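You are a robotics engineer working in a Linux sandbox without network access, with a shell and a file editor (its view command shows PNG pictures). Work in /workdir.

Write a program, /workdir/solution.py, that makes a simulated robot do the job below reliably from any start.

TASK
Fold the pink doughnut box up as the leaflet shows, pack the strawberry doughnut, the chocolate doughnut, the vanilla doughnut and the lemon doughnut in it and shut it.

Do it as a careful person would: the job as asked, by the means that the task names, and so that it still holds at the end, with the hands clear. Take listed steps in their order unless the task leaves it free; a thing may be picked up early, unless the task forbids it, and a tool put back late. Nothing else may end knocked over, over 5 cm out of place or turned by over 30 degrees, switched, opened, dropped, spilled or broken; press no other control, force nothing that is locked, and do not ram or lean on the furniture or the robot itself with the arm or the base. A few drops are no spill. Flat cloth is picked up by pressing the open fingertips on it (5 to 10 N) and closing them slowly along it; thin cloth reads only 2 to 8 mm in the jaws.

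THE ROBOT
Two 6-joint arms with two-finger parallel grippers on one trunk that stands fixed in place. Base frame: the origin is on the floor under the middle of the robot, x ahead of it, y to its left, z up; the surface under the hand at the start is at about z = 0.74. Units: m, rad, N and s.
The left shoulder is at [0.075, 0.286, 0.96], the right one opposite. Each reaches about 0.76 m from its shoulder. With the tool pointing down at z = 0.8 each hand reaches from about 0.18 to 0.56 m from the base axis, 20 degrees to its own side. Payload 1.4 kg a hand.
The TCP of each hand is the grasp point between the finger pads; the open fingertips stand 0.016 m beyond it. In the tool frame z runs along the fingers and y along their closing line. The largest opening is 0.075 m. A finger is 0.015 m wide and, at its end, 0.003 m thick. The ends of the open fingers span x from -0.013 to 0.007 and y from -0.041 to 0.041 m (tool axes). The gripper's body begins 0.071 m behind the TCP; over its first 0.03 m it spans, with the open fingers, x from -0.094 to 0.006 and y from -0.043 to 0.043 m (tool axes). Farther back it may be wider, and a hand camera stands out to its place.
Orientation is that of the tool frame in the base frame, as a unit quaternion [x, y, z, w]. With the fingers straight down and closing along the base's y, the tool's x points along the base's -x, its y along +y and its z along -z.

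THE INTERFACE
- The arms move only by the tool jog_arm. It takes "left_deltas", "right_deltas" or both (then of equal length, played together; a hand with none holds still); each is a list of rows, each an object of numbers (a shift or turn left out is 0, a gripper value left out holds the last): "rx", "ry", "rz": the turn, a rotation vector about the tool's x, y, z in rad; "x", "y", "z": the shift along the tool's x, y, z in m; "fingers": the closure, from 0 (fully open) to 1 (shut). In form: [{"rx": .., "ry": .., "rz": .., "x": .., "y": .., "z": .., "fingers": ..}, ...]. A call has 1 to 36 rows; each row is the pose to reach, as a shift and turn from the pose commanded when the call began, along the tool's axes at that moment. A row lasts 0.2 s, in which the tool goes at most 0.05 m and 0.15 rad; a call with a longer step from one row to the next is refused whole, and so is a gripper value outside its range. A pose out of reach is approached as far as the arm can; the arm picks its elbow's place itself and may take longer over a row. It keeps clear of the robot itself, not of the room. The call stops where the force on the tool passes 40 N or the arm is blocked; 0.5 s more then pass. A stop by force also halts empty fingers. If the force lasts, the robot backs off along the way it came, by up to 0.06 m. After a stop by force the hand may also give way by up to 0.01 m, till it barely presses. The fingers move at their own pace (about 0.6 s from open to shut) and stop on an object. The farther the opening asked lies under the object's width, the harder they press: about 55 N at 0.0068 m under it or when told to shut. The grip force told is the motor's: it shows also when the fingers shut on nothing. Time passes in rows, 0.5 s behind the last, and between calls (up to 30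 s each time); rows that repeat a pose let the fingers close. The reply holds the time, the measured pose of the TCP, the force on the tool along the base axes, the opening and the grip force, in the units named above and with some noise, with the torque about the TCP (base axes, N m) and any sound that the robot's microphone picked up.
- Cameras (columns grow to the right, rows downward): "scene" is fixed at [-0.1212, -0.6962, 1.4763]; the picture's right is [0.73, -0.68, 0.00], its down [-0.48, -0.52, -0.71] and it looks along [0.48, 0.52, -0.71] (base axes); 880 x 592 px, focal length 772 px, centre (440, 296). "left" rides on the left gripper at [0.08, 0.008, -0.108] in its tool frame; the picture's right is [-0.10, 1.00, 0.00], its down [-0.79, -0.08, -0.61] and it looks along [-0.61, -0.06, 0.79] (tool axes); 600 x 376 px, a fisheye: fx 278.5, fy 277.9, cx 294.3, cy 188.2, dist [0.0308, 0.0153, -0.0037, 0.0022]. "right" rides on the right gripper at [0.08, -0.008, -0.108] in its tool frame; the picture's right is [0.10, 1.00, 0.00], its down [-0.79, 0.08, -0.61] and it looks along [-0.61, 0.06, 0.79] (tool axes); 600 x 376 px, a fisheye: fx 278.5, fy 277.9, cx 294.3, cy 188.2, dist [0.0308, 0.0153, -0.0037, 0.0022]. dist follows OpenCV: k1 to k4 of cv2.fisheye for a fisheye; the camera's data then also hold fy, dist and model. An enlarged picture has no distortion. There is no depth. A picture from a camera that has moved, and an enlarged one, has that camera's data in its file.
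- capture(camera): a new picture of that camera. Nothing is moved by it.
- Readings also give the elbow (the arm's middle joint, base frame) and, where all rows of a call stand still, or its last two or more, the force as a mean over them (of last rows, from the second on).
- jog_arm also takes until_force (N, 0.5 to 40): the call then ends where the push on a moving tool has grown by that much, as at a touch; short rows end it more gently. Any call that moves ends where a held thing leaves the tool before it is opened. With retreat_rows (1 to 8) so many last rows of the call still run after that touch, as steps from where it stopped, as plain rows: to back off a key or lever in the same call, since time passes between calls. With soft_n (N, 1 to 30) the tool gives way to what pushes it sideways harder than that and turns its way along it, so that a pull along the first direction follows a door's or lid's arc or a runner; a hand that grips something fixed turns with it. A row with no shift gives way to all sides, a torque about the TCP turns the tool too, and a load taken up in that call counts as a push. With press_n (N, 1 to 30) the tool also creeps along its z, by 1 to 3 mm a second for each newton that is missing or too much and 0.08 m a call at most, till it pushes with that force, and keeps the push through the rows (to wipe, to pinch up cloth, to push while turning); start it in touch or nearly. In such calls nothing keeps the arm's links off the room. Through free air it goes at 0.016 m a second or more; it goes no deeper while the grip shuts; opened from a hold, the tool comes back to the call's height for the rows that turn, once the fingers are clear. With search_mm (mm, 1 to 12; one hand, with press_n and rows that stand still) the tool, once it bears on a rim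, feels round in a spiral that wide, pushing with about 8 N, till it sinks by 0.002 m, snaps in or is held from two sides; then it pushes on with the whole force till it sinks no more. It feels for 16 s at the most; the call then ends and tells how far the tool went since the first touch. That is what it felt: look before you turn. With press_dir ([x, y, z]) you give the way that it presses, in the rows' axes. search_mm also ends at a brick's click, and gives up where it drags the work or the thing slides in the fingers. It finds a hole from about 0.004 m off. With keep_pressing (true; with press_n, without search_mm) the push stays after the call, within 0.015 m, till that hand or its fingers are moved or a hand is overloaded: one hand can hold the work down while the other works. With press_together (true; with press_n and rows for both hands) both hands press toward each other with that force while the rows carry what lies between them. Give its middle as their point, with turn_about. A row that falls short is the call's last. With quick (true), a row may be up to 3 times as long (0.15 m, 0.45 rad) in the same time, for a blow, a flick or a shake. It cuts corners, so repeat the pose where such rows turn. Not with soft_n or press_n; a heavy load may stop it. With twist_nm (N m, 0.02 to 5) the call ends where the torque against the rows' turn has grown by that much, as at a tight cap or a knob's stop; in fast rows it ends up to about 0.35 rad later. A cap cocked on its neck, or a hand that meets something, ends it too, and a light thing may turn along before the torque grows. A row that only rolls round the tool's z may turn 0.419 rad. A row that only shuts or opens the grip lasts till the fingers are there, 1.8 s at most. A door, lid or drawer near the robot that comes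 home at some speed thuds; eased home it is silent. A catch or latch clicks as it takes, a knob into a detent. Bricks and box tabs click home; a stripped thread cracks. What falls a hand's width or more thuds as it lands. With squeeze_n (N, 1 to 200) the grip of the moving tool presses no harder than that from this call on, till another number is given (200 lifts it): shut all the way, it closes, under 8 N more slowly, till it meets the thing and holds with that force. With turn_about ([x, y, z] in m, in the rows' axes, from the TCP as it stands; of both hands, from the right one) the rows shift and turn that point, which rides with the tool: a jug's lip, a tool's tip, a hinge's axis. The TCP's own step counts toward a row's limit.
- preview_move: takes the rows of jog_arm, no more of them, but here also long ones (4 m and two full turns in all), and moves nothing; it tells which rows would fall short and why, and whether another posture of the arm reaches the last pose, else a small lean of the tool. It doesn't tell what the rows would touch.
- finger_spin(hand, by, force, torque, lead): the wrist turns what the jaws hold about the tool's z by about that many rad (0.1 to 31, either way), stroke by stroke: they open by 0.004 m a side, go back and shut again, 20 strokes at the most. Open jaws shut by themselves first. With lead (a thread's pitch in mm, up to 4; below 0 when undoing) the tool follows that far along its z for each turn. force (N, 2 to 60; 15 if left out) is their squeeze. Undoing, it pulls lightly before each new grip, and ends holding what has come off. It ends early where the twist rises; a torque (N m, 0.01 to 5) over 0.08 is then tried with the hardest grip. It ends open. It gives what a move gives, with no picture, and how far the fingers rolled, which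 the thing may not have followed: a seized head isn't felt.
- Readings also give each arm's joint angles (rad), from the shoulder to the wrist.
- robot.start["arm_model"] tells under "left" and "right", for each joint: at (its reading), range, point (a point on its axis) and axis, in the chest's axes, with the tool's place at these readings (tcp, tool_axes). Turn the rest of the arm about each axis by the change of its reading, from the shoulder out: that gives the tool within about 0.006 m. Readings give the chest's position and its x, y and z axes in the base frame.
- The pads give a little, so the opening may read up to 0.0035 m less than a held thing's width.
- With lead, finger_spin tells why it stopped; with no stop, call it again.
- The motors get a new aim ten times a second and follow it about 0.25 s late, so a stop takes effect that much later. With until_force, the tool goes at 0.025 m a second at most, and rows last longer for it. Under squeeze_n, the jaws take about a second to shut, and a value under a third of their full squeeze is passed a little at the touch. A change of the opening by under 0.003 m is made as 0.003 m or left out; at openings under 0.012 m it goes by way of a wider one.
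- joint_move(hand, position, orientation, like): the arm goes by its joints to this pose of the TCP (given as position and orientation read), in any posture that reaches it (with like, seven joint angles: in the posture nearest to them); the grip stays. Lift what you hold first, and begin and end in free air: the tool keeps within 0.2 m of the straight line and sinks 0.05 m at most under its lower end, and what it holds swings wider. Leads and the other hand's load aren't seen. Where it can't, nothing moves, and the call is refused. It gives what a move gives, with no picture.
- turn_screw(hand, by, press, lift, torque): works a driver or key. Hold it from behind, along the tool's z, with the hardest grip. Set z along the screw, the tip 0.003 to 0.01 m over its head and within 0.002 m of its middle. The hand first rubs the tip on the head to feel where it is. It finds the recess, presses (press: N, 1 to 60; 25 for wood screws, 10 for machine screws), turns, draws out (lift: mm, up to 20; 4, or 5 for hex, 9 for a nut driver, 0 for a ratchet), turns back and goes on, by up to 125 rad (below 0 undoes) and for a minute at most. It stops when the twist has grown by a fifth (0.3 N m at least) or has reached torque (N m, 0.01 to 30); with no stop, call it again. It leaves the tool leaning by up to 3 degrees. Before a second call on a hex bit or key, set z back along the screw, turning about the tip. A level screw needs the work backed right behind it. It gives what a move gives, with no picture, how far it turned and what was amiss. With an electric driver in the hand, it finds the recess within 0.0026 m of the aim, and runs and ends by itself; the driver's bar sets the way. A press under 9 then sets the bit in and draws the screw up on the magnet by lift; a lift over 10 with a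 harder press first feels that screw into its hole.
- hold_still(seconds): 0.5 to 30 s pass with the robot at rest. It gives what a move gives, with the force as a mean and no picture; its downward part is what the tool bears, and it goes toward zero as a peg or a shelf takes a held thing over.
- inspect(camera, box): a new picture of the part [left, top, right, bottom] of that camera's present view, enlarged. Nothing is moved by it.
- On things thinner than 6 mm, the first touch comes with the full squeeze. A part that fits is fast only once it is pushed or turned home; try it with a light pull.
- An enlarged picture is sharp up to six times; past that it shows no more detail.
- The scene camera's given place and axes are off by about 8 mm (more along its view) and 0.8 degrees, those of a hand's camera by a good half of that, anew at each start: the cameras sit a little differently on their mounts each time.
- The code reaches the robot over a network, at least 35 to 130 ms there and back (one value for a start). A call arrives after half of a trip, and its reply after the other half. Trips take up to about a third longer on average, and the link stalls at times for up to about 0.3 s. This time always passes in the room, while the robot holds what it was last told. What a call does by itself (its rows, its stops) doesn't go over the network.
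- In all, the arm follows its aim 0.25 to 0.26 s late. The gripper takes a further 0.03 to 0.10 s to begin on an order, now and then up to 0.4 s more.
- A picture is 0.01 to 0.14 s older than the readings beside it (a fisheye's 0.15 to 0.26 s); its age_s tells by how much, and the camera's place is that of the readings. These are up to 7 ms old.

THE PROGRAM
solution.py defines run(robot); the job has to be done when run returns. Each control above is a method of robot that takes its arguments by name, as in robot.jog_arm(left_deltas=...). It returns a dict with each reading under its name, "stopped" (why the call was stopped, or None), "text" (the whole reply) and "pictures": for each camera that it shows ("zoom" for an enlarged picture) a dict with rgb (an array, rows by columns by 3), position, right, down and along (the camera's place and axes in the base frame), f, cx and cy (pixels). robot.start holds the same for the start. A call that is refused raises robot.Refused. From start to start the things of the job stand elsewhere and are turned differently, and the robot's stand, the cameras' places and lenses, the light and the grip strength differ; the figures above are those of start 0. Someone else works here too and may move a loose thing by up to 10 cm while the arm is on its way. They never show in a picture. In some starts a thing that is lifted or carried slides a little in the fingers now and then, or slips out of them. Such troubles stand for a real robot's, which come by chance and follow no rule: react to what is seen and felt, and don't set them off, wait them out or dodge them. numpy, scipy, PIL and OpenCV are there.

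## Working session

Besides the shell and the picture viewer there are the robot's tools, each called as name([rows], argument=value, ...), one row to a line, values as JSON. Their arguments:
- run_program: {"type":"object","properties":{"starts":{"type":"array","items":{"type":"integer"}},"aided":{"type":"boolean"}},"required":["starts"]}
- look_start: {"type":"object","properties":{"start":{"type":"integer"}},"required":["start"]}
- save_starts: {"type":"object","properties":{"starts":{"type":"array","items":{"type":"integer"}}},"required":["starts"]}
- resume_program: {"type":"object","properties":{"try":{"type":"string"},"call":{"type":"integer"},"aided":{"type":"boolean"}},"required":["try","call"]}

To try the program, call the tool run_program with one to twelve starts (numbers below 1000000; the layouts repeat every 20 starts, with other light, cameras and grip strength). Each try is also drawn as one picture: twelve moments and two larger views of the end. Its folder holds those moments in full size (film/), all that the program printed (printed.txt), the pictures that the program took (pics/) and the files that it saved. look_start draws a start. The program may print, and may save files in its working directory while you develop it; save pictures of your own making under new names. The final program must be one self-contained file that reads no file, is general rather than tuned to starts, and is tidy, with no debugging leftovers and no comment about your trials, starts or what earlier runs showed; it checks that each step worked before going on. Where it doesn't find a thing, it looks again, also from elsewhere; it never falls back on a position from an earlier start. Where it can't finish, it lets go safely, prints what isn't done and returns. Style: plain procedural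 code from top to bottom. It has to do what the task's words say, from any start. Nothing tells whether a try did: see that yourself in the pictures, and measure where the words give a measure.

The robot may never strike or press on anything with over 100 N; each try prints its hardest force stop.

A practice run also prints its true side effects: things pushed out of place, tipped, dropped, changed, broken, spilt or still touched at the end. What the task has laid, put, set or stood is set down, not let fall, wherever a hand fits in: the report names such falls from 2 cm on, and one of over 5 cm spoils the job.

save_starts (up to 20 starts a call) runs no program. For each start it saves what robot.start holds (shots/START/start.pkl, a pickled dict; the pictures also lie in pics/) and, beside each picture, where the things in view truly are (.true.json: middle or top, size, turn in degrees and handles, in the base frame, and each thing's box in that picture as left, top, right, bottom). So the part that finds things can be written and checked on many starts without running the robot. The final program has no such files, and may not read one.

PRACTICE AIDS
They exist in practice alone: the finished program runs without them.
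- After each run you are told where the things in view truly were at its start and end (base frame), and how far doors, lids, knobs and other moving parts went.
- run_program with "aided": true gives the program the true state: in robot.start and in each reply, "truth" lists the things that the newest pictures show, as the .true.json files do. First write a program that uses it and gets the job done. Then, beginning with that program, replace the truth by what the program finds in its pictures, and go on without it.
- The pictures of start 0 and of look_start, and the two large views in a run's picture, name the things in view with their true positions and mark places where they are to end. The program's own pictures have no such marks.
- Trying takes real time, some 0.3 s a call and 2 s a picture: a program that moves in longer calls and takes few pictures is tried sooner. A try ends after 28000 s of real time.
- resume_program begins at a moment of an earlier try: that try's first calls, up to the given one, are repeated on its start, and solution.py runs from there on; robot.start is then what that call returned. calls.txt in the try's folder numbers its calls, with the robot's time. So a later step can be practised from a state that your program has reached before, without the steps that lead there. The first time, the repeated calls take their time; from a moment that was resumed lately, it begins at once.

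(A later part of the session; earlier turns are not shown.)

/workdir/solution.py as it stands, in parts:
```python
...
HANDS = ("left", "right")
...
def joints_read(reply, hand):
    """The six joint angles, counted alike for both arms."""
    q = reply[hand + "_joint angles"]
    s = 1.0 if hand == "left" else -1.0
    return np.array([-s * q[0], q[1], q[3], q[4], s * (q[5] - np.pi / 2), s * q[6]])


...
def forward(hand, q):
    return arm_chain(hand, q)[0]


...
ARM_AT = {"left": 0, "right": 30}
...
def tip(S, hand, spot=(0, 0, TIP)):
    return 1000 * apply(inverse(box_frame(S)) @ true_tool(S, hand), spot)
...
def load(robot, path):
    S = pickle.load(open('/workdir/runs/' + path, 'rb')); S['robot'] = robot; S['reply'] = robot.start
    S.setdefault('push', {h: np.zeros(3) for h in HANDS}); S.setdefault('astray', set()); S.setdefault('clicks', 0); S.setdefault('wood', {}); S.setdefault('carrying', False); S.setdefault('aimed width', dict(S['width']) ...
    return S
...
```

run_program(starts=[8,12,19], aided=true)

```text
start 8: the program ran to its end; ended at 130 s after 76 calls; force stops 0; side effects: none; picture: runs/066_start8/film.png
truly, at the start (base frame, m): pink doughnut box middle [0.226, -0.209, 0.741], turned 170.0 degrees; strawberry doughnut middle [0.271, 0.148, 0.755], turned 176.0 degrees; pink doughnut box inside top [0.225, -0.211, 0.743], turned 170.0 degrees; chocolate doughnut middle [0.264, 0.063, 0.755], turned -114.0 degrees; vanilla doughnut middle [0.357, 0.142, 0.754], turned -44.0 degrees; lemon doughnut middle [0.35, 0.057, 0.755], turned 26.0 degrees; doughnut tray middle [0.311, 0.103, 0.745], turned -94.0 degrees; pink doughnut box left front ear middle [0.36, -0.108, 0.741], turned to -0.0 degrees (shut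 90.0, open 0.0); pink doughnut box front wall middle [0.246, -0.09, 0.741], turned to -0.0 degrees (shut 90.0, open 0.0); pink doughnut box left side middle [0.34, -0.229, 0.741], turned to 0.0 degrees (shut 90.0, open 0.0); pink doughnut box wall top middle [0.251, -0.063, 0.741], turned to 0.0 degrees (shut 90.0, open 0.0); pink doughnut box inner wall middle [0.255, -0.037, 0.741], turned to 0.0 degrees (shut 90.0, open 0.0); pink doughnut box right front ear middle [0.132, -0.069, 0.741], turned to -0.0 degrees (shut 90.0, open 0.0); pink doughnut box left back ear middle [0.319, -0.347, 0.741], turned to 0.0 degrees (shut 90.0, open 0.0); pink doughnut box back wall middle [0.206, -0.328, 0.741], turned to 0.0 degrees (shut 90.0, open 0.0); doughnut box leaflet middle [0.58, -0.177, 0.873], turned -89.0 degrees
truly, at the end (base frame, m): pink doughnut box middle [0.337, -0.228, 0.742], turned 179.0 degrees; strawberry doughnut middle [0.271, 0.148, 0.755], turned 176.0 degrees; pink doughnut box inside top [0.337, -0.23, 0.743], turned 179.0 degrees; chocolate doughnut middle [0.264, 0.063, 0.755], turned -114.0 degrees; vanilla doughnut middle [0.357, 0.142, 0.754], turned -44.0 degrees; lemon doughnut middle [0.35, 0.057, 0.755], turned 26.0 degrees; pink doughnut box right side middle [0.221, -0.227, 0.742], turned to 0.2 degrees (shut 90.0, open 0.0); pink doughnut box right back ear middle [0.22, -0.347, 0.742], turned to 1.1 degrees (shut 90.0, open 0.0); pink doughnut box right front ear middle [0.223, -0.105, 0.742], turned to 0.0 degrees (shut 90.0, open 0.0); pink doughnut box back wall middle [0.336, -0.349, 0.742], turned to -0.0 degrees (shut 90.0, open 0.0); pink doughnut box front wall middle [0.338, -0.108, 0.742], turned to 0.0 degrees (shut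 90.0, open 0.0); pink doughnut box wall top middle [0.339, -0.08, 0.742], turned to -0.0 degrees (shut 90.0, open 0.0); pink doughnut box left side middle [0.431, -0.229, 0.766], turned to 84.5 degrees (shut 90.0, open 0.0); pink doughnut box inner wall middle [0.339, -0.053, 0.742], turned to -0.0 degrees (shut 90.0, open 0.0); pink doughnut box left back ear middle [0.431, -0.35, 0.765], turned to -3.2 degrees (shut 90.0, open 0.0); pink doughnut box left front ear middle [0.433, -0.107, 0.765], turned to -0.9 degrees (shut 90.0, open 0.0)
truly, parts that move: pink doughnut box left front ear turns from 90 (shut) to 0 (open) degrees: -0 at the start, -14.8 to 0.1 on the way, -0.9 at the end; pink doughnut box front wall turns from 90 (shut) to 0 (open) degrees: -0 at the start, -0 to 0.1 on the way, 0 at the end; pink doughnut box left side turns from 90 (shut) to 0 (open) degrees: 0 at the start, 0 to 143.1 on the way, 84.5 at the end; pink doughnut box wall top turns from 90 (shut) to 0 (open) degrees: 0 at the start, 0 to 0 on the way, -0 at the end; pink doughnut box inner wall turns from 90 (shut) to 0 (open) degrees: 0 at the start, 0 to 0 on the way, -0 at the end; pink doughnut box right front ear turns from 90 (shut) to 0 (open) degrees: -0 at the start, -0 to 0.1 on the way, 0 at the end; pink doughnut box left back ear turns from 90 (shut) to 0 (open) degrees: 0 at the start, -15.4 to 0 on the way, -3.2 at the end; pink doughnut box back wall turns from 90 (shut) to 0 (open) degrees: 0 at the start, 0 to 0.4 on the way, -0 at the end
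, '?', -0.0, -0.0, 0.0, 0.0, 0.0, 0.0, '?', 0.0, '?'] [-0.3  1.1] 0
19 hover near 0.99  [ 225.9 -211.1] -9.4 ([0.226, -0.209], -10.0)
26 shut w 45.0 15.2 [20.6  1.8  0.1] [4.3, 0.0, 28.2] 0.0 [-1.9  2.1] 0
29 turned 44 w 44.4 23.1 [18.1  6.  20.6] [-3.1, -1.6, 24.1] 44.3 [-1.9  2.1] 0
33 held w 44.4 23.0 [18.2  6.1 20.7] [-3.2, -0.7, 24.5] 44.5 [-1.9  2.1] 0
38 hover near 0.99  [ 224.3 -210.9] -9.2 ([0.224, -0.209], -9.0)
45 shut w 43.1 11.6 [16.6  2.   3.2] [7.0, 1.6, 29.8] 24.4 [-4.3  1.9] 0
48 turned 44 w 40.9 0.1 [12.2  4.4 19.3] [-4.1, -0.4, 24.2] 71.1 [-4.3  1.9] 0
52 held w 40.9 0.0 [12.6  4.5 19.7] [-2.8, -0.6, 22.8] 71.5 [-4.3  1.9] 0
57 hover near 1.00  [ 221.  -210.6] -8.8 ([0.22, -0.209], -9.0)
63 clamped w 2.2 59.7 [ 0.9 -0.9 19.7] [4.1, -0.4, 0.6] 74.7 [-5.   2.6] -0
70 over 53 w 2.4 59.6 [-13.2  -1.9  14.2] [0.7, 1.8, 8.4] 141.4 [1.7 0.2] -0
86 hover near 0.99 far back ear 0/-3 [ 337.8 -230.5] -0.4 ([0.337, -0.228], -1.0)
89 hover near 0.99 far back ear 0/-3 [ 337.8 -229.3] -0.4 ([0.337, -0.228], -1.0)
TEXT ["rightm can: row 2 (row 2: the arm would meet the robot's body; short by 0.013 m and 0.017 rad)"]
95 hover near 1.00 far back ear 0/-3 [ 337.9 -228.9] -0.3 ([0.337, -0.228], -1.0)
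TEXT ["rightm can: row 2 (row 2: the arm would meet the robot's body; short by 0.012 m and 0.017 rad)"]
101 hover near 0.99 far back ear 0/-3 [ 337.8 -229.2] -0.4 ([0.337, -0.228], -1.0)
TEXT ["rightm can: row 2 (row 2: the arm would meet the robot's body; short by 0.011 m and 0.017 rad)"]
107 hover near 0.99 far back ear 0/-3 [ 337.8 -229. ] -0.4 ([0.337, -0.228], -1.0)
TEXT ["rightm can: row 2 (row 2: the arm would meet the robot's body; short by 0.012 m and 0.017 rad)"]
113 hover near 1.00 far back ear 0/-3 [ 337.8 -229.1] -0.3 ([0.337, -0.228], -1.0)
TEXT ["rightm can: row 2 (row 2: the arm would meet the robot's body; short by 0.012 m and 0.017 rad)"]
119 hover near 1.00 far back ear 0/-3 [ 338.1 -229. ] -0.4 ([0.337, -0.228], -1.0)
TEXT ["rightm can: row 2 (row 2: the arm would meet the robot's body; short by 0.012 m and 0.017 rad)"]
125 hover near 0.99 far back ear 0/-3 [ 338.  -229.4] -0.4 ([0.337, -0.228], -1.0)
TEXT ["rightm can: row 2 (row 2: the arm would meet the robot's body; short by 0.01 m and 0.017 rad)"]
129 STEP 1 False [0.2, 84.5, 1.1, -3.2, 0.0, -0.9, 0.0, -0.0, -0.0, -0.0, '?', '?', '?', '?'] [-1.   1.4] 0
ALERTS ['90 short', '96 short', '102 short', '108 short', '114 short', '120 short', '126 short']
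0:ok@8/16s/cpu6 1:FAILED@76/130s/cpu4

start 12: the program ran to its end; ended at 506 s after 271 calls; force stops 2, the hardest at 51 N; side effects: doughnut box is still touched; picture: runs/066_start12/film.png
truly, at the start (base frame, m): pink doughnut box middle [0.474, -0.212, 0.741], turned 177.0 degrees; strawberry doughnut middle [0.415, 0.211, 0.755], turned 173.0 degrees; pink doughnut box inside top [0.474, -0.214, 0.743], turned 177.0 degrees; chocolate doughnut middle [0.404, 0.126, 0.755], turned -117.0 degrees; vanilla doughnut middle [0.5, 0.2, 0.754], turned -47.0 degrees; lemon doughnut middle [0.489, 0.116, 0.755], turned 23.0 degrees; pink doughnut box right front ear middle [0.366, -0.083, 0.741], turned to -0.0 degrees (shut 90.0, open 0.0); pink doughnut box right side middle [0.359, -0.205, 0.741], turned to 0.0 degrees (shut 90.0, open 0.0); pink doughnut box front wall middle [0.481, -0.092, 0.741], turned to -0.0 degrees (shut 90.0, open 0.0); doughnut tray middle [0.452, 0.163, 0.745], turned -97.0 degrees; pink doughnut box wall top middle [0.483, -0.065, 0.741], turned to 0.0 degrees (shut 90.0, open 0.0); pink doughnut box inner wall middle [0.485, -0.038, 0.741], turned to 0.0 degrees (shut 90.0, open 0.0); pink doughnut box right back ear middle [0.352, -0.325, 0.741], turned to 0.0 degrees (shut 90.0, open 0.0); pink doughnut box back wall middle [0.467, -0.333, 0.741], turned to 0.0 degrees (shut 90.0, open 0.0); pink doughnut box left front ear middle [0.597, -0.097, 0.741], turned to -0.0 degrees (shut 90.0, open 0.0); pink doughnut box left side middle [0.59, -0.219, 0.741], turned to 0.0 degrees (shut 90.0, open 0.0)
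truly, at the end (base frame, m): pink doughnut box middle [0.349, -0.118, 0.741], turned 179.0 degrees; strawberry doughnut middle [0.415, 0.211, 0.755], turned 173.0 degrees; pink doughnut box inside top [0.349, -0.12, 0.743], turned 179.0 degrees; chocolate doughnut middle [0.404, 0.126, 0.755], turned -117.0 degrees; vanilla doughnut middle [0.5, 0.2, 0.754], turned -47.0 degrees; lemon doughnut middle [0.489, 0.116, 0.755], turned 23.0 degrees; pink doughnut box front wall middle [0.35, -0.021, 0.766], turned to 89.4 degrees (shut 90.0, open 0.0); pink doughnut box inner wall middle [0.35, -0.028, 0.766], turned to 92.4 degrees (shut 90.0, open 0.0); pink doughnut box wall top middle [0.35, -0.024, 0.79], turned to 86.8 degrees (shut 90.0, open 0.0); pink doughnut box right front ear middle [0.288, -0.023, 0.766], turned to 89.6 degrees (shut 90.0, open 0.0); pink doughnut box left front ear middle [0.413, -0.025, 0.766], turned to 89.6 degrees (shut 90.0, open 0.0); pink doughnut box left back ear middle [0.412, -0.212, 0.766], turned to 89.3 degrees (shut 90.0, open 0.0); pink doughnut box left side middle [0.441, -0.119, 0.766], turned to 89.2 degrees (shut 90.0, open 0.0); pink doughnut box right side middle [0.257, -0.116, 0.766], turned to 89.2 degrees (shut 90.0, open 0.0); pink doughnut box back wall middle [0.347, -0.239, 0.742], turned to 0.0 degrees (shut 90.0, open 0.0); pink doughnut box right back ear middle [0.282, -0.21, 0.766], turned to 89.7 degrees (shut 90.0, open 0.0)
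truly, parts that move: pink doughnut box right front ear turns from 90 (shut) to 0 (open) degrees: -0 at the start, -3.6 to 153.4 on the way, 89.6 at the end; pink doughnut box right side turns from 90 (shut) to 0 (open) degrees: 0 at the start, 0 to 137 on the way, 89.2 at the end; pink doughnut box front wall turns from 90 (shut) to 0 (open) degrees: -0 at the start, -2 to 90.6 on the way, 89.4 at the end; pink doughnut box wall top turns from 90 (shut) to 0 (open) degrees: 0 at the start, -0.3 to 87.8 on the way, 86.8 at the end; pink doughnut box inner wall turns from 90 (shut) to 0 (open) degrees: 0 at the start, 0 to 123.9 on the way, 92.4 at the end; pink doughnut box right back ear turns from 90 (shut) to 0 (open) degrees: 0 at the start, -3.7 to 153.7 on the way, 89.7 at the end; pink doughnut box back wall turns from 90 (shut) to 0 (open) degrees: 0 at the start, -1.9 to 0.4 on the way, 0 at the end; pink doughnut box left front ear turns from 90 (shut) to 0 (open) degrees: -0 at the start, -14.7 to 153.9 on the way, 89.6 at the end
ar 0.99  [ 360.3 -181. ] 1.5 ([0.362, -0.187], 1.0)
390 shut w 45.1 20.3 [15.1  0.3  0.4] [1.3, 6.2, 26.1] 12.5 [ 1.7 -9. ] -1
392 turned 30 w 43.4 10.5 [13.   0.2 11.3] [-0.6, 2.9, 23.1] 40.6 [ 1.7 -9. ] -1
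396 held w 42.8 8.3 [13.7 -1.6 12.4] [-0.3, 3.9, 21.7] 41.7 [ 1.7 -9. ] -1
401 hover near 0.99  [ 361.8 -187.3] 1.4 ([0.362, -0.192], 1.0)
413 front near 0.86 front 0/0 [ 361.4 -189.2] 1.9 ([0.363, -0.192], 1.0)
63 43 [59.1 41.3] [100.5  21.5] 1.2 [90, 12, 103] [ 1.6 -2.8] 1.0 0
65 31 [56.6 33.3] [93.6 20.4] 1.2 [91, 14, 113] [ 1.6 -2.8] 1.0 0
68 21 [60.5 18.6] [92.8 10.6] 5.6 [90, 27, 119] [ 1.6 -2.8] 1.0 0
75 15 [68.   5.7] [93.8  0.3] 4.0 [90, 35, 122] [ 1.6 -2.8] 1.0 0
drawn [79.9  3.2] [100.1   3.3] 3.3 [90, 41, 123] [1. 2.] -1.0 0
76 8 [77.8  3.8] [100.5   3.9] 4.9 [90, 36, 124] [0. 4.] -1.0 0
78 4 [77.4  3.2] [99.8  3.2] 4.6 [90, 36, 124] [0. 4.] -1.0 0
83 4 [82.1  3.1] [99.5  3. ] 9.7 [90, 44, 123] [0. 3.] -1.0 0
86 4 [87.   2.7] [100.4   2.7] 8.7 [90, 51, 122] [0. 3.] -1.0 0
472 press near 0.98 top 45/51 [ 347.1 -113.4] -0.4 ([0.35, -0.117], -1.0)
CLEARANCE -7 [46, 14]
CLEARANCE 3 [4, 14]
484 press near 0.98 inner 103/120 top 75/57 [ 346.2 -112.5] -0.2 ([0.349, -0.117], -1.0)
CLEARANCE -8 [46, 14]
[60.4 85.5 51.4] [4.9, 3.1, 25.1] 491  [90.5, 81.4, 97.6] [ 2.8 -4.5] 0 heard: click, click
496 pressed on [90.5, 87.8, 92.7] [ 2.8 -4.5] 0
CLEARANCE -0 [4, 14]
500 STEP 3 True [89.2, 89.2, 89.7, 89.3, 89.6, 89.6, 89.4, 86.8, 92.4, -0.0, '?', '?', '?', '?'] [ 2.8 -4.5] 0
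grip 0.026 0.0 [-15.5  95.1   0.9]
505  [89.4, 86.8, 92.4] [ 2.8 -5.5] 0 stopped in row 3 (left hand): the force on the tool passed its limit at 40 N (the readings are from after the stop); the commanded pose is now the measured one
505 STEP 4 False [89.2, 89.2, 89.7, 89.3, 89.6, 89.6, 89.4, 86.8, 92.4, 0.0, '?', '?', '?', '?'] [ 2.8 -5.5] 0 stopped in row 3 (left hand): the force on the tool passed its limit at 40 N (the readings are from after the stop); the commanded pose is now the measured one
ALERTS ['444 stopped in row 3 (left hand): the held thing left the tool; the comman', '448 stopped in row 1 (left hand): the held thing left the tool; the comman', '479 stopped in row 8 (right hand): the force on the tool passed its limit ', '480 stopped in row 1 (left hand): the held thing left the tool; the comman', '505 stopped in row 3 (left hand): the force on the tool passed its limit a']
0:ok@11/21s/cpu6 1:ok@90/192s/cpu4 2:ok@161/361s/cpu5 3:ok@266/501s/cpu4 4:FAILED@271/506s/cpu0

start 19: the program ran to its end; ended at 575 s after 341 calls; force stops 2, the hardest at 40 N; side effects: doughnut box inner is still touched; picture: runs/066_start19/film.png
truly, at the start (base frame, m): pink doughnut box middle [0.415, -0.319, 0.741], turned -178.0 degrees; strawberry doughnut middle [0.367, 0.072, 0.755], turned -166.0 degrees; pink doughnut box inside top [0.415, -0.321, 0.743], turned -178.0 degrees; chocolate doughnut middle [0.387, -0.011, 0.755], turned -96.0 degrees; vanilla doughnut middle [0.45, 0.092, 0.754], turned -26.0 degrees; lemon doughnut middle [0.47, 0.009, 0.755], turned 44.0 degrees; pink doughnut box right front ear middle [0.295, -0.201, 0.741], turned to -0.0 degrees (shut 90.0, open 0.0); pink doughnut box right side middle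 [0.299, -0.324, 0.741], turned to 0.0 degrees (shut 90.0, open 0.0); doughnut tray middle [0.418, 0.041, 0.745], turned -76.0 degrees; pink doughnut box front wall middle [0.41, -0.198, 0.741], turned to -0.0 degrees (shut 90.0, open 0.0); pink doughnut box wall top middle [0.409, -0.171, 0.741], turned to 0.0 degrees (shut 90.0, open 0.0); pink doughnut box inner wall middle [0.408, -0.144, 0.741], turned to 0.0 degrees (shut 90.0, open 0.0); pink doughnut box right back ear middle [0.304, -0.444, 0.741], turned to 0.0 degrees (shut 90.0, open 0.0); pink doughnut box left front ear middle [0.526, -0.192, 0.741], turned to -0.0 degrees (shut 90.0, open 0.0); pink doughnut box back wall middle [0.419, -0.44, 0.741], turned to 0.0 degrees (shut 90.0, open 0.0); pink doughnut box left side middle [0.53, -0.315, 0.741], turned to 0.0 degrees (shut 90.0, open 0.0)
truly, at the end (base frame, m): pink doughnut box middle [0.375, -0.295, 0.742], turned -178.0 degrees; strawberry doughnut middle [0.367, 0.072, 0.755], turned -166.0 degrees; pink doughnut box inside top [0.375, -0.297, 0.743], turned -178.0 degrees; chocolate doughnut middle [0.387, -0.011, 0.755], turned -96.0 degrees; vanilla doughnut middle [0.45, 0.092, 0.754], turned -26.0 degrees; lemon doughnut middle [0.47, 0.009, 0.755], turned 44.0 degrees; pink doughnut box inner wall middle [0.368, -0.12, 0.741], turned to 4.8 degrees (shut 90.0, open 0.0); pink doughnut box wall top middle [0.37, -0.147, 0.742], turned to -5.4 degrees (shut 90.0, open 0.0); pink doughnut box front wall middle [0.371, -0.174, 0.742], turned to 0.7 degrees (shut 90.0, open 0.0); pink doughnut box left side middle [0.469, -0.292, 0.766], turned to 83.9 degrees (shut 90.0, open 0.0); pink doughnut box left front ear middle [0.437, -0.199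, 0.769], turned to 89.8 degrees (shut 90.0, open 0.0); pink doughnut box right front ear middle [0.305, -0.204, 0.77], turned to 89.7 degrees (shut 90.0, open 0.0); pink doughnut box left back ear middle [0.446, -0.386, 0.768], turned to 89.8 degrees (shut 90.0, open 0.0); doughnut tray middle [0.418, 0.041, 0.745], turned -76.0 degrees; pink doughnut box right side middle [0.279, -0.299, 0.765], turned to 80.0 degrees (shut 90.0, open 0.0); pink doughnut box right back ear middle [0.31, -0.391, 0.77], turned to 89.7 degrees (shut 90.0, open 0.0)
truly, parts that move: pink doughnut box right front ear turns from 90 (shut) to 0 (open) degrees: -0 at the start, -3.8 to 153.9 on the way, 89.7 at the end; pink doughnut box right side turns from 90 (shut) to 0 (open) degrees: 0 at the start, 0 to 137.1 on the way, 80 at the end; pink doughnut box front wall turns from 90 (shut) to 0 (open) degrees: -0 at the start, -1.6 to 37 on the way, 0.7 at the end; pink doughnut box wall top turns from 90 (shut) to 0 (open) degrees: 0 at the start, -6.2 to 8.9 on the way, -5.4 at the end; pink doughnut box inner wall turns from 90 (shut) to 0 (open) degrees: 0 at the start, 0 to 35.3 on the way, 4.8 at the end; pink doughnut box right back ear turns from 90 (shut) to 0 (open) degrees: 0 at the start, -3.9 to 153.8 on the way, 89.7 at the end; pink doughnut box left front ear turns from 90 (shut) to 0 (open) degrees: -0 at the start, -13.3 to 153.7 on the way, 89.8 at the end; pink doughnut box back wall turns from 90 (shut) to 0 (open) degrees: 0 at the start, -0.9 to 0.3 on the way, -0 at the end
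88.8] 0
CLEARANCE 1 [3, 14]
495 0.016 [0.7, -6.0, 5.3] [ 25.  -88.8] 0
CLEARANCE -9 [43, 14]
499 press NOT SEEN inner 103/5 top 75/-6 front 90/1 near side 86/80 [ 350.  -205.2] 0.0 ([0.375, -0.294], 2.0)
CLEARANCE 4 [5, 14]
CLEARANCE -4 [46, 14]
[47.9 67.8  4.6] [-0.9, 0.0, 3.2] 507  [0.7, -5.9, 5.2] [ 25.  -88.8] 0
CLEARANCE 3 [3, 14]
509 0.006 [0.7, -5.9, 5.2] [ 25.  -88.8] 0
CLEARANCE 3 [3, 14]
510 0.0125 [0.7, -5.8, 5.1] [ 25.  -88.8] 0
CLEARANCE 3 [3, 14]
512 0.006 [0.7, -5.7, 5.1] [ 25.  -88.8] 0
CLEARANCE 3 [3, 14]
514 0.016 [0.7, -5.7, 5.0] [ 25.  -88.8] 0
CLEARANCE -5 [43, 14]
517 press NOT SEEN inner 103/5 top 75/-6 front 90/1 near side 86/80 [ 350.  -205.2] 0.0 ([0.375, -0.294], 2.0)
CLEARANCE 4 [4, 14]
CLEARANCE -8 [46, 14]
[44.7 65.4  4.2] [-2.3, 0.2, 5.5] 524  [0.7, -5.7, 5.0] [ 25.  -88.8] 0
CLEARANCE 1 [3, 14]
526 0.006 [0.7, -5.6, 5.0] [ 25.  -88.8] 0
CLEARANCE 1 [3, 14]
527 0.0125 [0.7, -5.6, 4.9] [ 25.  -88.8] 0
CLEARANCE 1 [3, 14]
529 0.006 [0.7, -5.5, 4.9] [ 25.  -88.8] 0
CLEARANCE 1 [3, 14]
530 0.016 [0.7, -5.5, 4.9] [ 25.  -88.8] 0
CLEARANCE -11 [46, 14]
534 press NOT SEEN inner 103/5 top 75/-6 front 90/1 near side 86/80 [ 350.  -205.2] 0.0 ([0.375, -0.294], 2.0)
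CLEARANCE 3 [5, 14]
CLEARANCE -6 [46, 14]
[50.  67.2  3.7] [3.2, 3.6, 6.6] 543  [0.6, -5.5, 4.9] [ 25.  -88.8] 0
544 0.006 [0.7, -5.5, 4.9] [ 25.  -88.8] 0
546 0.0125 [0.7, -5.5, 4.9] [ 25.  -88.8] 0
548 0.006 [0.7, -5.5, 4.9] [ 25.  -88.8] 0
550 0.016 [0.7, -5.5, 4.9] [ 25.  -88.8] 0
CLEARANCE -7 [46, 14]
554 press NOT SEEN inner 103/5 top 75/-6 front 90/1 near side 86/80 [ 350.  -205.2] 0.0 ([0.375, -0.294], 2.0)
CLEARANCE 3 [4, 14]
CLEARANCE -8 [46, 14]
[53.9 79.  30.5] [6.3, 4.9, 16.1] 562  [0.7, -5.5, 4.9] [ 25.  -88.8] 0
564 0.006 [0.6, -5.3, 4.8] [ 25.  -89.8] 0
CLEARANCE 3 [3, 14]
566 0.0125 [0.7, -5.4, 4.8] [ 25.  -89.8] 0
CLEARANCE 3 [3, 14]
567 0.006 [0.7, -5.4, 4.8] [ 25.  -89.8] 0
CLEARANCE 3 [3, 14]
569 0.016 [0.7, -5.4, 4.8] [ 25.  -89.8] 0
CLEARANCE -9 [46, 14]
573 STEP 3 False [80.0, 83.9, 89.7, 89.8, 89.7, 89.8, 0.7, -5.4, 4.8, '?', '?', '?', '?', '?'] [ 25.  -89.8] 0
ALERTS ['32 stopped in row 5 (right hand): the force on the tool passed its limit ', '77 stopped in row 4 (right hand): the force on the tool passed its limit ', '91 stopped in row 6 (right hand): the held thing left the tool; the comma', '166 stopped in row 8 (right hand): the held thing left the tool; the comma']
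0:ok@11/21s/cpu6 1:ok@102/205s/cpu5 2:ok@176/375s/cpu4 3:FAILED@341/575s/cpu12
```

```bash
cd /workdir; cut -c1-170 runs/066_start19/printed.txt | head -96 | grep -v "cal \|gripped\|rolled\| held "; echo; cut -c1-150 runs/066_start12/printed.txt | head -40 | grep -v "cal "
```

```text
19 STEP 0 True [0.0, 0.0, 0.0, 0.0, -0.0, '?', -0.0, 0.0, '?', 0.0, 0.0, 0.0, '?', '?'] [15.5  1.5] 0
26 hover near 0.99  [ 397.1 -319.7] 1.4 ([0.415, -0.319], 2.0)
37 hover near 1.00  [ 401.4 -320.7] 1.0 ([0.419, -0.319], 2.0)
44 shut w 45.6 16.4 [23.  -1.7 -1.5] [-6.0, -0.9, 22.4] 0.0 [18.6  0.7] 1
46 turned 44 w 41.5 0.0 [21.1  0.1 17.1] [-0.4, -1.6, 10.8] 12.9 [18.6  1.7] 1
55 hover near 1.00  [ 402.  -320.9] 1.0 ([0.419, -0.319], 2.0)
62 shut w 45.9 11.7 [20.8 -1.4 -0.7] [-4.8, 0.3, 21.8] 13.4 [19.   0.9] 1
65 turned 44 w 42.8 0.0 [18.5 -2.5 18.1] [1.9, -1.3, 11.7] 23.2 [21.   1.9] 1
74 hover near 0.98  [ 404.9 -320.7] 0.7 ([0.422, -0.319], 2.0)
82 hover near 0.99  [ 405.3 -319.9] 0.9 ([0.422, -0.319], 2.0)
88 shut w 42.2 7.9 [20.5 -0.6 -1. ] [-2.4, 0.4, 21.4] 24.6 [18.7  0.9] 1
92 turned 44 w 41.1 2.5 [16.4 -0.3 17. ] [1.1, -0.5, 11.1] 68.1 [18.7  0.9] 1
101 hover near 0.99  [ 407.3 -320.4] 0.6 ([0.425, -0.319], 1.0)
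107 clamped w 2.0 55.7 [-1.2  0.5 24.1] [-2.4, 0.8, 1.4] 69.5 [24.7  0.4] 0
113 over 49 w 2.0 55.7 [-25.9   0.4  11.9] [-2.7, 0.2, 2.6] 136.6 [30.1 -1.2] 1
133 hover near 0.97  [ 371.1 -306.1] -0.6 ([0.389, -0.304], 0.0)
136 hover near 1.00  [ 373.8 -304.2] -0.5 ([0.389, -0.304], 0.0)
144 shut w 45.6 16.7 [19.2 -0.7 -8.7] [4.7, -0.8, 24.6] 0.9 [13.2  0.2] 0
146 turned 44 w 42.8 16.3 [14.5 -1.9 15.3] [-2.3, 0.3, 17.6] 44.9 [13.2  0.2] 0
156 hover near 1.00  [ 372.2 -304.1] -0.4 ([0.387, -0.304], 0.0)
163 shut w 42.5 12.9 [15.3 -2.2 -7. ] [5.7, -0.5, 23.2] 23.9 [11.8 -0.9] 1
167 turned 44 w 40.8 3.6 [ 9.8 -3.6 14.8] [-5.1, 0.1, 21.2] 70.1 [11.8 -0.9] 0
178 hover near 0.99  [ 368.  -304.5] -0.1 ([0.383, -0.305], 1.0)
184 clamped w 2.0 55.8 [ 0.5  0.9 18.5] [5.5, 0.4, 0.5] 72.2 [11.   0.5] 1
189 over 53 w 2.4 55.7 [-11.3   1.5  12.1] [0.8, -0.6, 7.5] 140.5 [19.1  0.8] 1
204 hover near 0.97  [ 365.1 -303.3] -0.5 ([0.38, -0.305], 0.0)
204 STEP 1 True [80.3, 83.9, -1.0, -0.9, '?', -0.8, 0.2, -0.0, -0.0, -0.3, '?', '?', '?', '?'] [14.9 -1.7] 0
travel missed by [ 6.8 -3.  10.7] time: 220.2
left_position: [0.4078, -0.1602, 0.8573]
left_orientation: [0.867, 0.431, -0.161, 0.193]
left_wrist_force: [0.5, -0.4, 1.4]
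left_mean force: [-2.94, 3.44, 0.35]
left_torque: [0.0, -0.04, 0
travel missed by [ -5.8   7.2 -14.1] time: 224.7
left_position: [0.3949, -0.1521, 0.8333]
left_orientation: [0.871, 0.432, -0.17, 0.159]
left_wrist_force: [-4.1, 6.0, -1.0]
left_mean force: [-2.38, 3.34, 0.03]
left_torque: [0.0, 0.04, -0
243 far back ear near 0.97 19/20 far back ear -1/-1 back -0/-0 [ 364.5 -314.5] -1.7 ([0.38, -0.306], 0.0)
268 far back ear near 0.99 30/33 far back ear 91/90 back -0/-0 [ 365.1 -316.1] -1.8 ([0.38, -0.306], 0.0)
273 far front ear near 0.99 20/20 far front ear -1/-1 front 0/-0 [ 364.1 -312.7] -1.9 ([0.38, -0.306], 0.0)
298 far front ear near 1.00 14/14 far front ear 90/90 front 0/0 [ 364.2 -313.2] -1.7 ([0.381, -0.306], 0.0)
312 near back ear near 0.99 22/22 near back ear -1/-1 back -0/-0 [ 363.4 -316.9] -1.9 ([0.381, -0.307], 0.0)
335 near back ear near 0.99 30/30 near back ear 90/90 back -0/0 [ 364.6 -316.4] -1.8 ([0.381, -0.307], 0.0)
340 near front ear near 0.99 18/18 near front ear -1/-1 front 0/-1 [ 362.2 -315.5] -1.9 ([0.381, -0.307], 0.0)
363 near front ear near 0.95 29/30 near front ear 90/90 front 0/0 [ 363.3 -315.5] -1.6 ([0.381, -0.307], 0.0)
374 STEP 2 True [80.0, 83.8, 90.1, 90.2, 90.1, '?', '?', '?', '?', -0.1, 0.1, 0.3, 0.4, 0.0] [17.7  8.5] 0
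380 hover near 0.98  [ 363.  -315.2] -1.9 ([0.381, -0.307], 0.0)
386 shut w 42.2 11.4 [19.   4.5 -3.8] [2.7, 6.0, 22.5] 0.3 [19.   5.2] 2
388 turned 30 w 42.2 11.3 [17.4  2.6  9.2] [1.1, 5.0, 17.2] 24.0 [19.   5.2] 2
396 hover near 0.99  [ 362.8 -317.8] -1.9 ([0.382, -0.311], 0.0)
403 shut w 44.5 16.4 [16.8  2.6 -3.6] [2.3, 7.4, 23.3] 10.3 [19.2  4.8] 2
405 turned 30 w 43.2 10.2 [14.9  0.6  9.2] [0.9, 5.4, 18.4] 34.6 [19.2  4.8] 2
414 hover near 0.97  [ 362.9 -322.5] -1.9 ([0.381, -0.316], 0.0)
426 front near 0.99 front 0/0 [ 363.7 -326.7] -1.7 ([0.381, -0.316], 0.0)
63 43 [68.9 26.3] [110.8   7.5] 0.0 [0, 0, 16] [17.3 10.7] 0.0 0
65 31 [71.7 23.4] [108.3  10.6] 0.1 [0, 0, 16] [17.3 10.7] 0.0 0
68 21 [74.8 22.8] [107.2  13.6] 0.1 [0, 0, 16] [17.3 10.7] 0.0 0
75 15 [81.9 19.7] [106.6  13.5] 0.1 [0, 0, 16] [17.3 10.7] 0.0 0
drawn [80.7 17.7] [100.4  17.9] 0.0 [6, -1, 14] [ 26.  -89.8] 2.0 0
76 8 [75.6 12.1] [99.1 12. ] 0.1 [1, -6, 6] [ 25.  -88.8] 2.0 0
78 4 [75.  13.4] [98.5 13.2] 0.2 [1, -6, 6] [ 25.  -88.8] 2.0 0
83 4 [76.5 10.6] [93.2 10.3] 1.9 [1, -6, 6] [ 25.  -88.8] 2.0 0
86 4 [80.3  8.4] [93.6  8.3] 3.1 [1, -6, 6] [ 25.  -88.8] 2.0 0
480 press NOT SEEN inner 120/6 top 50/-6 front 90/1 near side 86/80 [ 350.  -205.2] 0.0 ([0.375, -0.294], 2.0)
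CLEARANCE 5 [4, 14]
CLEARANCE 3 [4, 14]
CLEARANCE 2 [4, 14]
CLEARANCE -7 [46, 14]
[45.3 68.3  3.9] [0.5, 0.5, 5.5] 488  [0.7, -6.1, 5.4] [ 25.  -88.8] 0
CLEARANCE 1 [3, 14]
490 0.006 [0.7, -6.1, 5.4] [ 25.  -88.8] 0
CLEARANCE 1 [3, 14]
492 0.0125 [0.7, -6.0, 5.3] [ 25.  -88.8] 0
CLEARANCE 1 [3, 14]

19 STEP 0 True [0.0, 0.0, 0.0, 0.0, -0.0, '?', -0.0, 0.0, '?', 0.0, 0.0, 0.0, '?', '?'] [-0.4 -1.9] 0
25 hover near 0.98  [ 474.2 -209. ] -3.0 ([0.474, -0.212], -3.0)
31 shut w 44.8 12.5 [23.   2.7  0.2] [-4.4, -0.3, 25.6] 0.0 [-0.2 -3. ] -0
33 turned 42 w 43.7 9.3 [20.6  2.9 19. ] [0.9, 0.9, 14.6] 41.9 [-0.2 -3. ] -0
38 held w 43.4 9.6 [20.9  3.1 19.5] [0.7, 0.5, 15.5] 42.2 [-1.2 -3. ] -0
42 hover near 0.97  [ 473.1 -208.5] -2.8 ([0.473, -0.212], -3.0)
50 shut w 45.9 19.8 [17.5  0.6  1. ] [-5.0, 0.6, 25.6] 20.3 [ 0.9 -3.5] -0
52 turned 40 w 42.6 2.6 [15.1  1.4 17.2] [0.5, 1.2, 16.2] 61.9 [ 1.9 -3.5] -0
56 held w 42.6 1.7 [17.7  3.  18.9] [0.3, 0.8, 15.0] 59.3 [ 0.9 -3.5] -0
61 hover near 0.95  [ 473.7 -208.5] -2.3 ([0.474, -0.213], -3.0)
68 shut w 40.3 6.8 [15.8  1.5  0.5] [-5.8, -1.7, 26.3] 34.4 [ 1.3 -3.5] -1
70 turned 40 w 39.2 0.6 [12.6  2.3 16.1] [1.3, 0.5, 14.2] 73.6 [ 1.3 -3.5] -1
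74 held w 38.4 0.9 [15.   2.6 17.2] [2.3, 1.3, 14.9] 72.3 [ 0.3 -4.5] -1
79 hover near 0.95  [ 474.5 -208.7] -2.3 ([0.475, -0.213], -3.0)
84 clamped w 2.2 50.9 [ 0.7 -3.1 21.3] [-3.9, -0.1, 2.0] 73.6 [ 4.5 -1.3] -1
91 over 49 w 2.2 50.7 [-19.2  -2.4  15.4] [-1.0, -0.7, 4.0] 136.6 [ 4.6 -0.4] -0
112 hover near 0.99  [ 373.8 -180.1] -0.3 ([0.374, -0.183], -1.0)
115 hover near 0.99  [ 375.6 -182.5] -0.7 ([0.374, -0.183], -1.0)
122 shut w 45.9 19.7 [17.9  3.  -2.5] [7.2, 2.4, 27.0] 0.5 [-3.6 -0.5] -0
125 turned 44 w 44.5 14.8 [14.8  5.5 17. ] [-1.8, -0.8, 16.9] 45.6 [-3.6 -0.5] -0
130 held w 44.5 14.3 [14.8  5.6 17.2] [-2.3, -0.8, 18.2] 45.7 [-3.6 -0.5] -0
136 hover near 0.99  [ 373.1 -182.7] -0.3 ([0.371, -0.183], -1.0)
142 shut w 45.4 19.9 [12.7  3.8 -2.1] [4.0, 0.3, 28.1] 24.7 [-4.1 -0.3] 0
146 turned 44 w 41.2 0.1 [10.5  6.  16.7] [-3.0, -0.7, 19.0] 70.1 [-5.1  0.7] 0
150 held w 41.2 0.0 [10.5  6.1 16.7] [-1.5, -0.7, 19.0] 70.2 [-4.1  0.7] 0
156 hover near 0.99  [ 370.6 -182.2] 0.3 ([0.368, -0.182], 0.0)
161 clamped w 7.0 5.5 [ 6.7  0.1 22.9] [7.1, 1.0, 1.0] 60.0 [-9.6 -0.8] -0
165 hover near 0.99  [ 360.4 -182. ] 1.3 ([0.357, -0.183], 1.0)
171 clamped w 2.2 51.3 [-2.7  1.1 21.5] [3.9, 0.7, -0.3] 72.3 [-9.4 -1. ] -0
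176 over 53 w 2.8 50.9 [-16.2   0.9  15.2] [-0.5, 2.2, 6.9] 140.6 [ 1.8 -1.4] 1
191 hover near 0.99  [ 364.  -180.5] 1.2 ([0.361, -0.181], 1.0)
191 STEP 1 True [80.1, 84.3, -1.0, -1.4, -1.0, -1.0, 0.0, 0.0, 0.0, -0.0, '?', '?', '?', '?'] [-3.  -0.5] 0
225 far back ear near 0.96 16/18 far back ear -2/-1 back 0/-0 [ 361.9 -178.6] 1.3 ([0.361, -0.181], 1.0)
```

```bash
cd /workdir && grep "cal " runs/066_start19/printed.txt | cut -c1-120; cat > a.py <<'E'
from solution import *
for k in (0,2,8,12,19):
    st = pickle.load(open('shots/%d/start.pkl'%k,'rb'))
    print(k, [1000*(forward(h, joints_read(st,h))[:3,3]-st[h+'_position']) for h in HANDS], st['chest position'])
for run,k in (('066_start19',1),('066_start19',2),('066_start19',3),('066_start12',1),('066_start12',3),('066_start8',1),('057_start0',1),('060_start0',3)):
    S = pickle.load(open('runs/%s/S%d.pkl'%(run,k),'rb'))
    sd = np.sqrt(np.diag(S['P']))
    for h in HANDS:
        a = ARM_AT[h]
        if h=='right' or k>2: print(run,k,h[0], 1000*S['x'][a:a+30], 1000*sd[a:a+12])
    print('  scene', 1000*S['x'][60:66])
E
python3 a.py
```

```text
9 cal right 0 True near 1.00  [ 410.8 -318.8] 1.5 ([0.415, -0.319], 2.0)
14 cal right 1 True near 0.99  [ 400.  -320.3] 1.4 ([0.415, -0.319], 2.0)
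19 cal right 3 True near 1.00  [ 399.5 -320.5] 1.4 ([0.415, -0.319], 2.0)
217 cal left 1 False near 0.99  [ 366.2 -308.8] -1.7 ([0.38, -0.305], 0.0)
233 cal left 3 True near 0.98  [ 365.9 -312.5] -1.6 ([0.38, -0.305], 0.0)
0 [array([ 0. ,  0.5, -0.3]), array([ 0. , -0.4, -0.1])] [-0.0001, 0.0, 0.9602]
2 [array([-0.2,  0.4, -0.3]), array([ 0.3, -0.1,  0.4])] [-0.0001, -0.0001, 0.9601]
8 [array([ 0.2, -0.1,  0.2]), array([-0.6, -0.1, -0. ])] [-0.0002, 0.0001, 0.96]
12 [array([ 0.4,  0.3, -0.2]), array([-0.1,  0.1, -0.1])] [-0.0001, -0.0001, 0.9601]
19 [array([-0.1,  0.1, -0.2]), array([-0.1,  0. , -0.2])] [0.0003, 0.0, 0.96]
066_start19 1 r [-10.    1.4  10.3  46.7  23.    0.2  -1.8  -0.    3.6   0.5   4.7   2.2  -0.    0.1   0.5   4.8   3.3   4.9  -0.    0.    0.    1.1   0.9   2.7  -3.4  -1.6  -0.1  -0.3  -0.5  -0.8] [6.1 6.1 8.1 3.4 2.2 5.6 0.5 0.3 0.5 1.8 3.1 3.4]
  scene [-19.5  -1.2  -4.3  -9.    3.9  17. ]
066_start19 2 r [-10.9   0.5  11.4  47.5  24.5   3.3  -1.5   0.    3.6   0.9   2.5   1.8  -0.    0.1   0.5   4.    3.1   4.9  -0.    0.    0.    1.2   0.3   2.6  -3.7  -1.7   0.1  -0.5  -1.   -0.9] [6.  4.8 7.2 2.4 0.8 5.  0.4 0.2 0.5 0.8 2.7 3.3]
  scene [-19.3  -0.6  -4.3  -8.4   3.2  16.4]
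066_start19 3 l [-40.3 -56.3  42.6 -74.5  -9.4  36.3   0.2  -4.9  -5.7   6.9   1.8  -4.1  -0.    3.4   1.1   1.4   3.3   5.1  -0.   -0.    0.    0.8   0.4   3.3  -4.4  -0.9   0.3  -0.3  -0.5  -1.3] [ 2.  11.2 12.3  5.7  2.5  6.6  0.7  0.4  0.9  1.9  4.3  4.8]
066_start19 3 r [-38.7  -3.4  12.9  49.7  24.5   5.4  -1.7  -0.1   4.    0.3   4.4   0.5  -0.    0.2   0.7   5.3   2.9   4.9  -0.   -0.    0.   -0.   -0.3   2.7  -3.5  -1.2   0.2  -1.2  -1.5  -0.5] [4.2 3.7 6.3 2.  0.6 4.3 0.4 0.2 0.4 0.6 2.5 3.1]
  scene [-28.1   6.3  -8.7  -8.6  15.5  37. ]
066_start12 1 r [  1.5 -13.2   3.5 -12.7   2.9 -21.3   0.   -0.   -3.4   5.3  -3.9   0.7  -0.    1.2   1.    2.7   3.2   4.9  -0.   -0.    0.    0.8   0.5   2.3  -2.6  -1.1  -0.4  -0.4  -2.   -1.6] [6.3 6.2 8.1 3.6 2.3 5.6 0.5 0.3 0.6 1.8 3.3 3.5]
  scene [ 3.5 -4.  16.8 -9.1 -5.3  5.7]
066_start12 3 l [ 19.1  11.  -10.5  24.4 -17.3 -25.    0.1   1.1   5.1  -0.1  -3.5  -0.1   0.    0.7   0.1   4.7   5.7   5.    0.    0.   -0.    2.5   1.2   3.1  -3.7  -1.7   0.4  -0.5  -1.   -1.4] [2.  7.  9.2 3.7 1.5 4.5 0.4 0.2 0.4 1.3 3.  3.2]
066_start12 3 r [  5.2 -12.7  10.7 -17.8   1.7 -28.2   0.1   0.5  -3.5   8.9  -3.6  -1.6  -0.    1.    0.1   0.5   1.    4.8  -0.   -0.    0.    1.1  -1.6   2.   -2.5  -0.5  -0.4  -0.4  -1.5  -1.4] [2.9 4.  6.4 2.1 0.7 4.4 0.4 0.2 0.5 0.7 2.6 3.3]
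  scene [ 1.8 -4.6 17.8 -8.7 -4.6  6.7]
066_start8 1 r [  5.4 -21.9   5.8 -11.6  -4.5  29.3  -0.6  -2.8   4.3  -0.2  -2.5  -2.7   0.    2.2   0.6   4.4   3.5   5.    0.   -0.    0.    1.3   1.    3.   -3.1  -1.3  -0.3  -0.5  -0.7  -0.7] [ 7.4  8.7 13.2  9.1  3.8 10.1  1.4  1.1  2.   2.8  5.1  6.3]
  scene [ 2.8 -4.2  1.6  0.1  1.7  1.6]
057_start0 1 r [ 10.7 -18.5   0.4 -76.7 -17.9 -60.4  -6.4   0.5  -0.6  -2.9  -5.7   2.9   0.    1.2   1.6   2.3   0.9   4.9   0.   -0.    0.    0.4   0.1   2.5  -2.7  -1.1  -0.5  -0.2  -0.8  -1. ] [6.4 6.1 7.8 3.4 2.3 5.5 0.5 0.3 0.5 1.8 3.2 3.5]
  scene [14.7 -6.3 -1.7  3.9  5.   4.6]
060_start0 3 l [ 29.8  19.1 -13.3   5.9   0.8 -22.   -2.1  -1.2  -3.4  -4.    5.3  -0.8   0.    0.2   0.1   6.4   4.8   5.1   0.    0.   -0.    2.5   0.9   3.4  -4.7  -1.5   0.5  -0.6  -0.8  -1.6] [1.8 6.2 9.  3.6 1.5 4.7 0.5 0.3 0.4 1.3 3.1 3.3]
060_start0 3 r [ 28.4 -24.7  10.5 -77.9 -19.  -66.1  -6.9   0.8  -0.1  -0.9  -0.8  -1.4  -0.    1.6   0.3  -0.7  -1.4   4.9  -0.   -0.    0.    1.5  -2.3   2.4  -4.2  -0.1  -0.2  -0.9  -0.7   0.3] [2.4 3.9 6.1 2.1 0.7 4.3 0.4 0.2 0.4 0.7 2.5 3.1]
  scene [21.5 -8.   0.2  4.1 -8.2 -7.9]
```

```bash
cd /workdir && cat > dev/trk.py <<'E'
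import sys; sys.path.insert(0,'/workdir')
from solution import *
run, hand, t0, t1 = sys.argv[1], sys.argv[2], float(sys.argv[3]), float(sys.argv[4])
L = pickle.load(open('/workdir/runs/%s/log.pkl'%run,'rb'))
S = pickle.load(open('/workdir/runs/%s/S.pkl'%run,'rb'))
last=-1
for e in L:
    t = e['reply']['time']
    if t0 < t < t1 and t-last>0.3:
        last=t
        for k in ('aim', 'q', 'way', 'push'): S[k] = e[k]
        S['x'] = e['x']; r = e['reply']
        print('%.1f'%t, tip(S,hand), 'w%.1f'%(1000*r[hand+'_grip_width']), 'push', e['push'][hand][:3], 'F', r[hand+'_wrist_force'], 'q', np.degrees(e['q'][hand]).round().astype(int), (1000*(e['aim'][hand]-e['q'][hand])).round().astype(int), (r.get('stopped') or '')[:40])
E
python3 dev/trk.py 066_start19 left 420 448; python3 dev/trk.py 066_start19 right 25 34;  python3 dev/trk.py 066_start19 right 73 79; ls runs/066_start19/pics | grep left.png | tr '\n' ' '
```

```text
421.6 [-45.1 563.1 239.3] w0.0 push [0. 0. 0.] F [2.3, -0.1, 0.9] q [-8 14 85 85  1  8] [  3  -1 -12  14  10 -11] 
425.9 [  9.7 201.6  36.5] w0.0 push [0. 0. 0.] F [0.5, 0.0, 1.2] q [-37  54  81  20 -30  43] [ -1  14  20 -11 -12  11] 
427.8 [  8.9 206.    4.6] w0.0 push [0. 0. 0.] F [-1.4, 1.5, 1.9] q [-38  59  81  16 -30  44] [ -4  17   8 -16  14  14] 
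428.6 [  9.9 197.7   3.4] w0.0 push [0. 0. 0.] F [-4.4, 3.2, 1.9] q [-39  60  79  17 -30  44] [ -7  16 -11  11  15  19] 
429.4 [ 10.7 192.    3.3] w0.0 push [-0.  -0.3 -0.1] F [-2.8, 4.6, 2.4] q [-39  61  77  18 -29  45] [-14  21 -17  -1  10  22] 
430.4 [ 10.4 191.6   3.5] w0.0 push [ 0.1 -1.5 -0.6] F [-0.4, 3.7, -1.0] q [-39  61  76  19 -29  46] [-17 -27 -15  -3   2  19] 
431.2 [ 10.4 191.7   4.4] w0.0 push [ 0.  -2.2 -0.2] F [-0.4, 2.7, -1.9] q [-39  60  76  19 -29  46] [-22 -43 -20   5 -27  22] 
432.0 [ 10.  186.4  20.1] w0.0 push [-0.2 -2.4  1. ] F [0.1, 3.8, -0.5] q [-40  59  75  21 -29  46] [-21 -39 -21  -6 -44  26] 
432.8 [  9.6 181.2  30.8] w0.0 push [-0.3 -2.8  1.4] F [1.0, 1.6, -2.1] q [-40  58  75  22 -29  47] [-20 -39 -29   5 -50  19] 
433.6 [  9.6 174.   40.4] w0.0 push [-0.4 -2.9  1.8] F [0.6, 2.3, -2.8] q [-41  58  72  24 -29  47] [-20 -47 -16  -5 -33  25] 
434.4 [  9.6 168.6  48.2] w0.0 push [-0.6 -2.6  2.2] F [0.8, 2.4, -3.4] q [-41  58  70  25 -29  47] [-20 -50 -19   0 -28  28] 
435.3 [  6.6 159.1  59.5] w0.0 push [-0.8 -2.3  2.7] F [0.8, 2.1, -2.8] q [-42  57  68  28 -29  48] [-17 -46 -16 -10 -27  27] 
436.1 [  5.4 152.8  68. ] w0.0 push [-0.6 -2.2  2.6] F [-1.7, 2.4, -1.5] q [-42  57  66  29 -29  49] [-16 -24 -26 -11 -17  25] 
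437.4 [  5.7 143.6  78.9] w6.1 push [-0.1 -2.7  2.1] F [-3.3, 5.0, 0.1] q [-43  58  64  31 -29  50] [-14  14 -22 -15  -4  16] 
438.7 [  3.1 130.2  85.3] w9.9 push [ 0.4 -3.2  1. ] F [-4.7, 5.1, 0.0] q [-44  58  61  31 -29  50] [ -6  20 -14   1  14  12] 
439.5 [ 10.3 130.   79.1] w16.0 push [ 0.8 -2.3  0. ] F [-5.4, 5.3, -0.1] q [-44  60  60  31 -27  50] [  2  21 -20  19  19  14] 
440.3 [ 14.2 128.1  77.3] w22.1 push [ 0.6 -1.7 -0.3] F [-5.5, 5.0, 0.3] q [-44  61  58  32 -27  51] [-12  23 -18  20  16  14] 
441.1 [  7.8 119.1  74.1] w27.9 push [ 0.1 -1.5 -0.6] F [-5.6, 4.9, 0.4] q [-45  63  55  33 -27  51] [ -8  21 -16  16  15  11] 
442.4 [  7.9 112.8  72.8] w35.0 push [ 0.1 -1.2 -0.6] F [-5.1, 5.6, 0.2] q [-46  64  52  35 -26  51] [ -6  20 -12  11  10  14] 
443.7 [  8.9 109.3  69.4] w41.1 push [ 0.1 -0.9 -0.5] F [-6.8, 6.1, 0.7] q [-46  66  49  36 -26  52] [ -7  19 -11   5  13  16] 
445.0 [  8.5 101.9  68.1] w46.9 push [ 0.2 -1.1 -0.5] F [-5.1, 6.7, 0.8] q [-46  68  46  37 -26  52] [-7 18 -7  3 15 17] 
446.4 [ 7.8 99.  62.1] w51.0 push [ 0.2 -1.1 -0.5] F [-4.4, 6.4, 0.5] q [-47  69  45  37 -25  53] [ -6  21 -16 -12  11  12] 
447.7 [10.  93.7 58.6] w55.1 push [ 0.4 -1.4 -0.6] F [-4.1, 5.6, 0.3] q [-47  71  43  37 -25  53] [ -7  18 -11 -16  15  12] 
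25.8 [-107.5    1.    66.9] w69.4 push [0. 0. 0.] F [1.4, -0.6, -1.1] q [  6   4 139  34  -1  86] [  2 -12  11   5  -9  16] 
27.9 [-115.1   -0.4   13.8] w58.5 push [0. 0. 0.] F [-0.2, -0.9, 1.2] q [  6  11 149  14  -2  86] [  7  18   2  -9 -12  -2] 
29.3 [-116.8    0.7    1.7] w58.5 push [-0. -0. -5.] F [-1.0, -1.1, 7.4] q [  7  14 149  11  -2  85] [  1  25  13 -19  13  -2] 
30.7 [-113.7    0.2    1.6] w46.9 push [-0. -0. -5.] F [1.0, 1.4, 7.7] q [  6  14 149  10  -2  85] [ -2   9  19 -14  12  13] 
32.4 [-115.6    0.6    2. ] w43.2 push [  6.    0.1 -28. ] F [-1.6, 1.3, 6.7] q [  7  14 150  10  -2  85] [ -6  60  23 -42 115  38] stopped in row 5 (right hand): the force
73.7 [-107.    -1.    66.3] w70.0 push [0. 0. 0.] F [3.1, -1.2, -0.5] q [  6   5 138  35  -1  86] [  9 -19  15 -17 -11 -14] 
75.8 [-110.7   -1.1   15.5] w57.1 push [0. 0. 0.] F [0.7, -1.4, 2.3] q [  6  13 144  17  -2  85] [ 10  15  11 -16  -9  -8] 
77.2 [-115.1   -1.6    3.4] w56.8 push [-0. -0. -5.] F [-1.0, 1.5, 2.1] q [  6  16 145  14  -2  85] [ 10  30  10 -24  15  -1] stopped in row 4 (right hand): the force
000_left.png 135_left.png 145_left.png 239_left.png 
```

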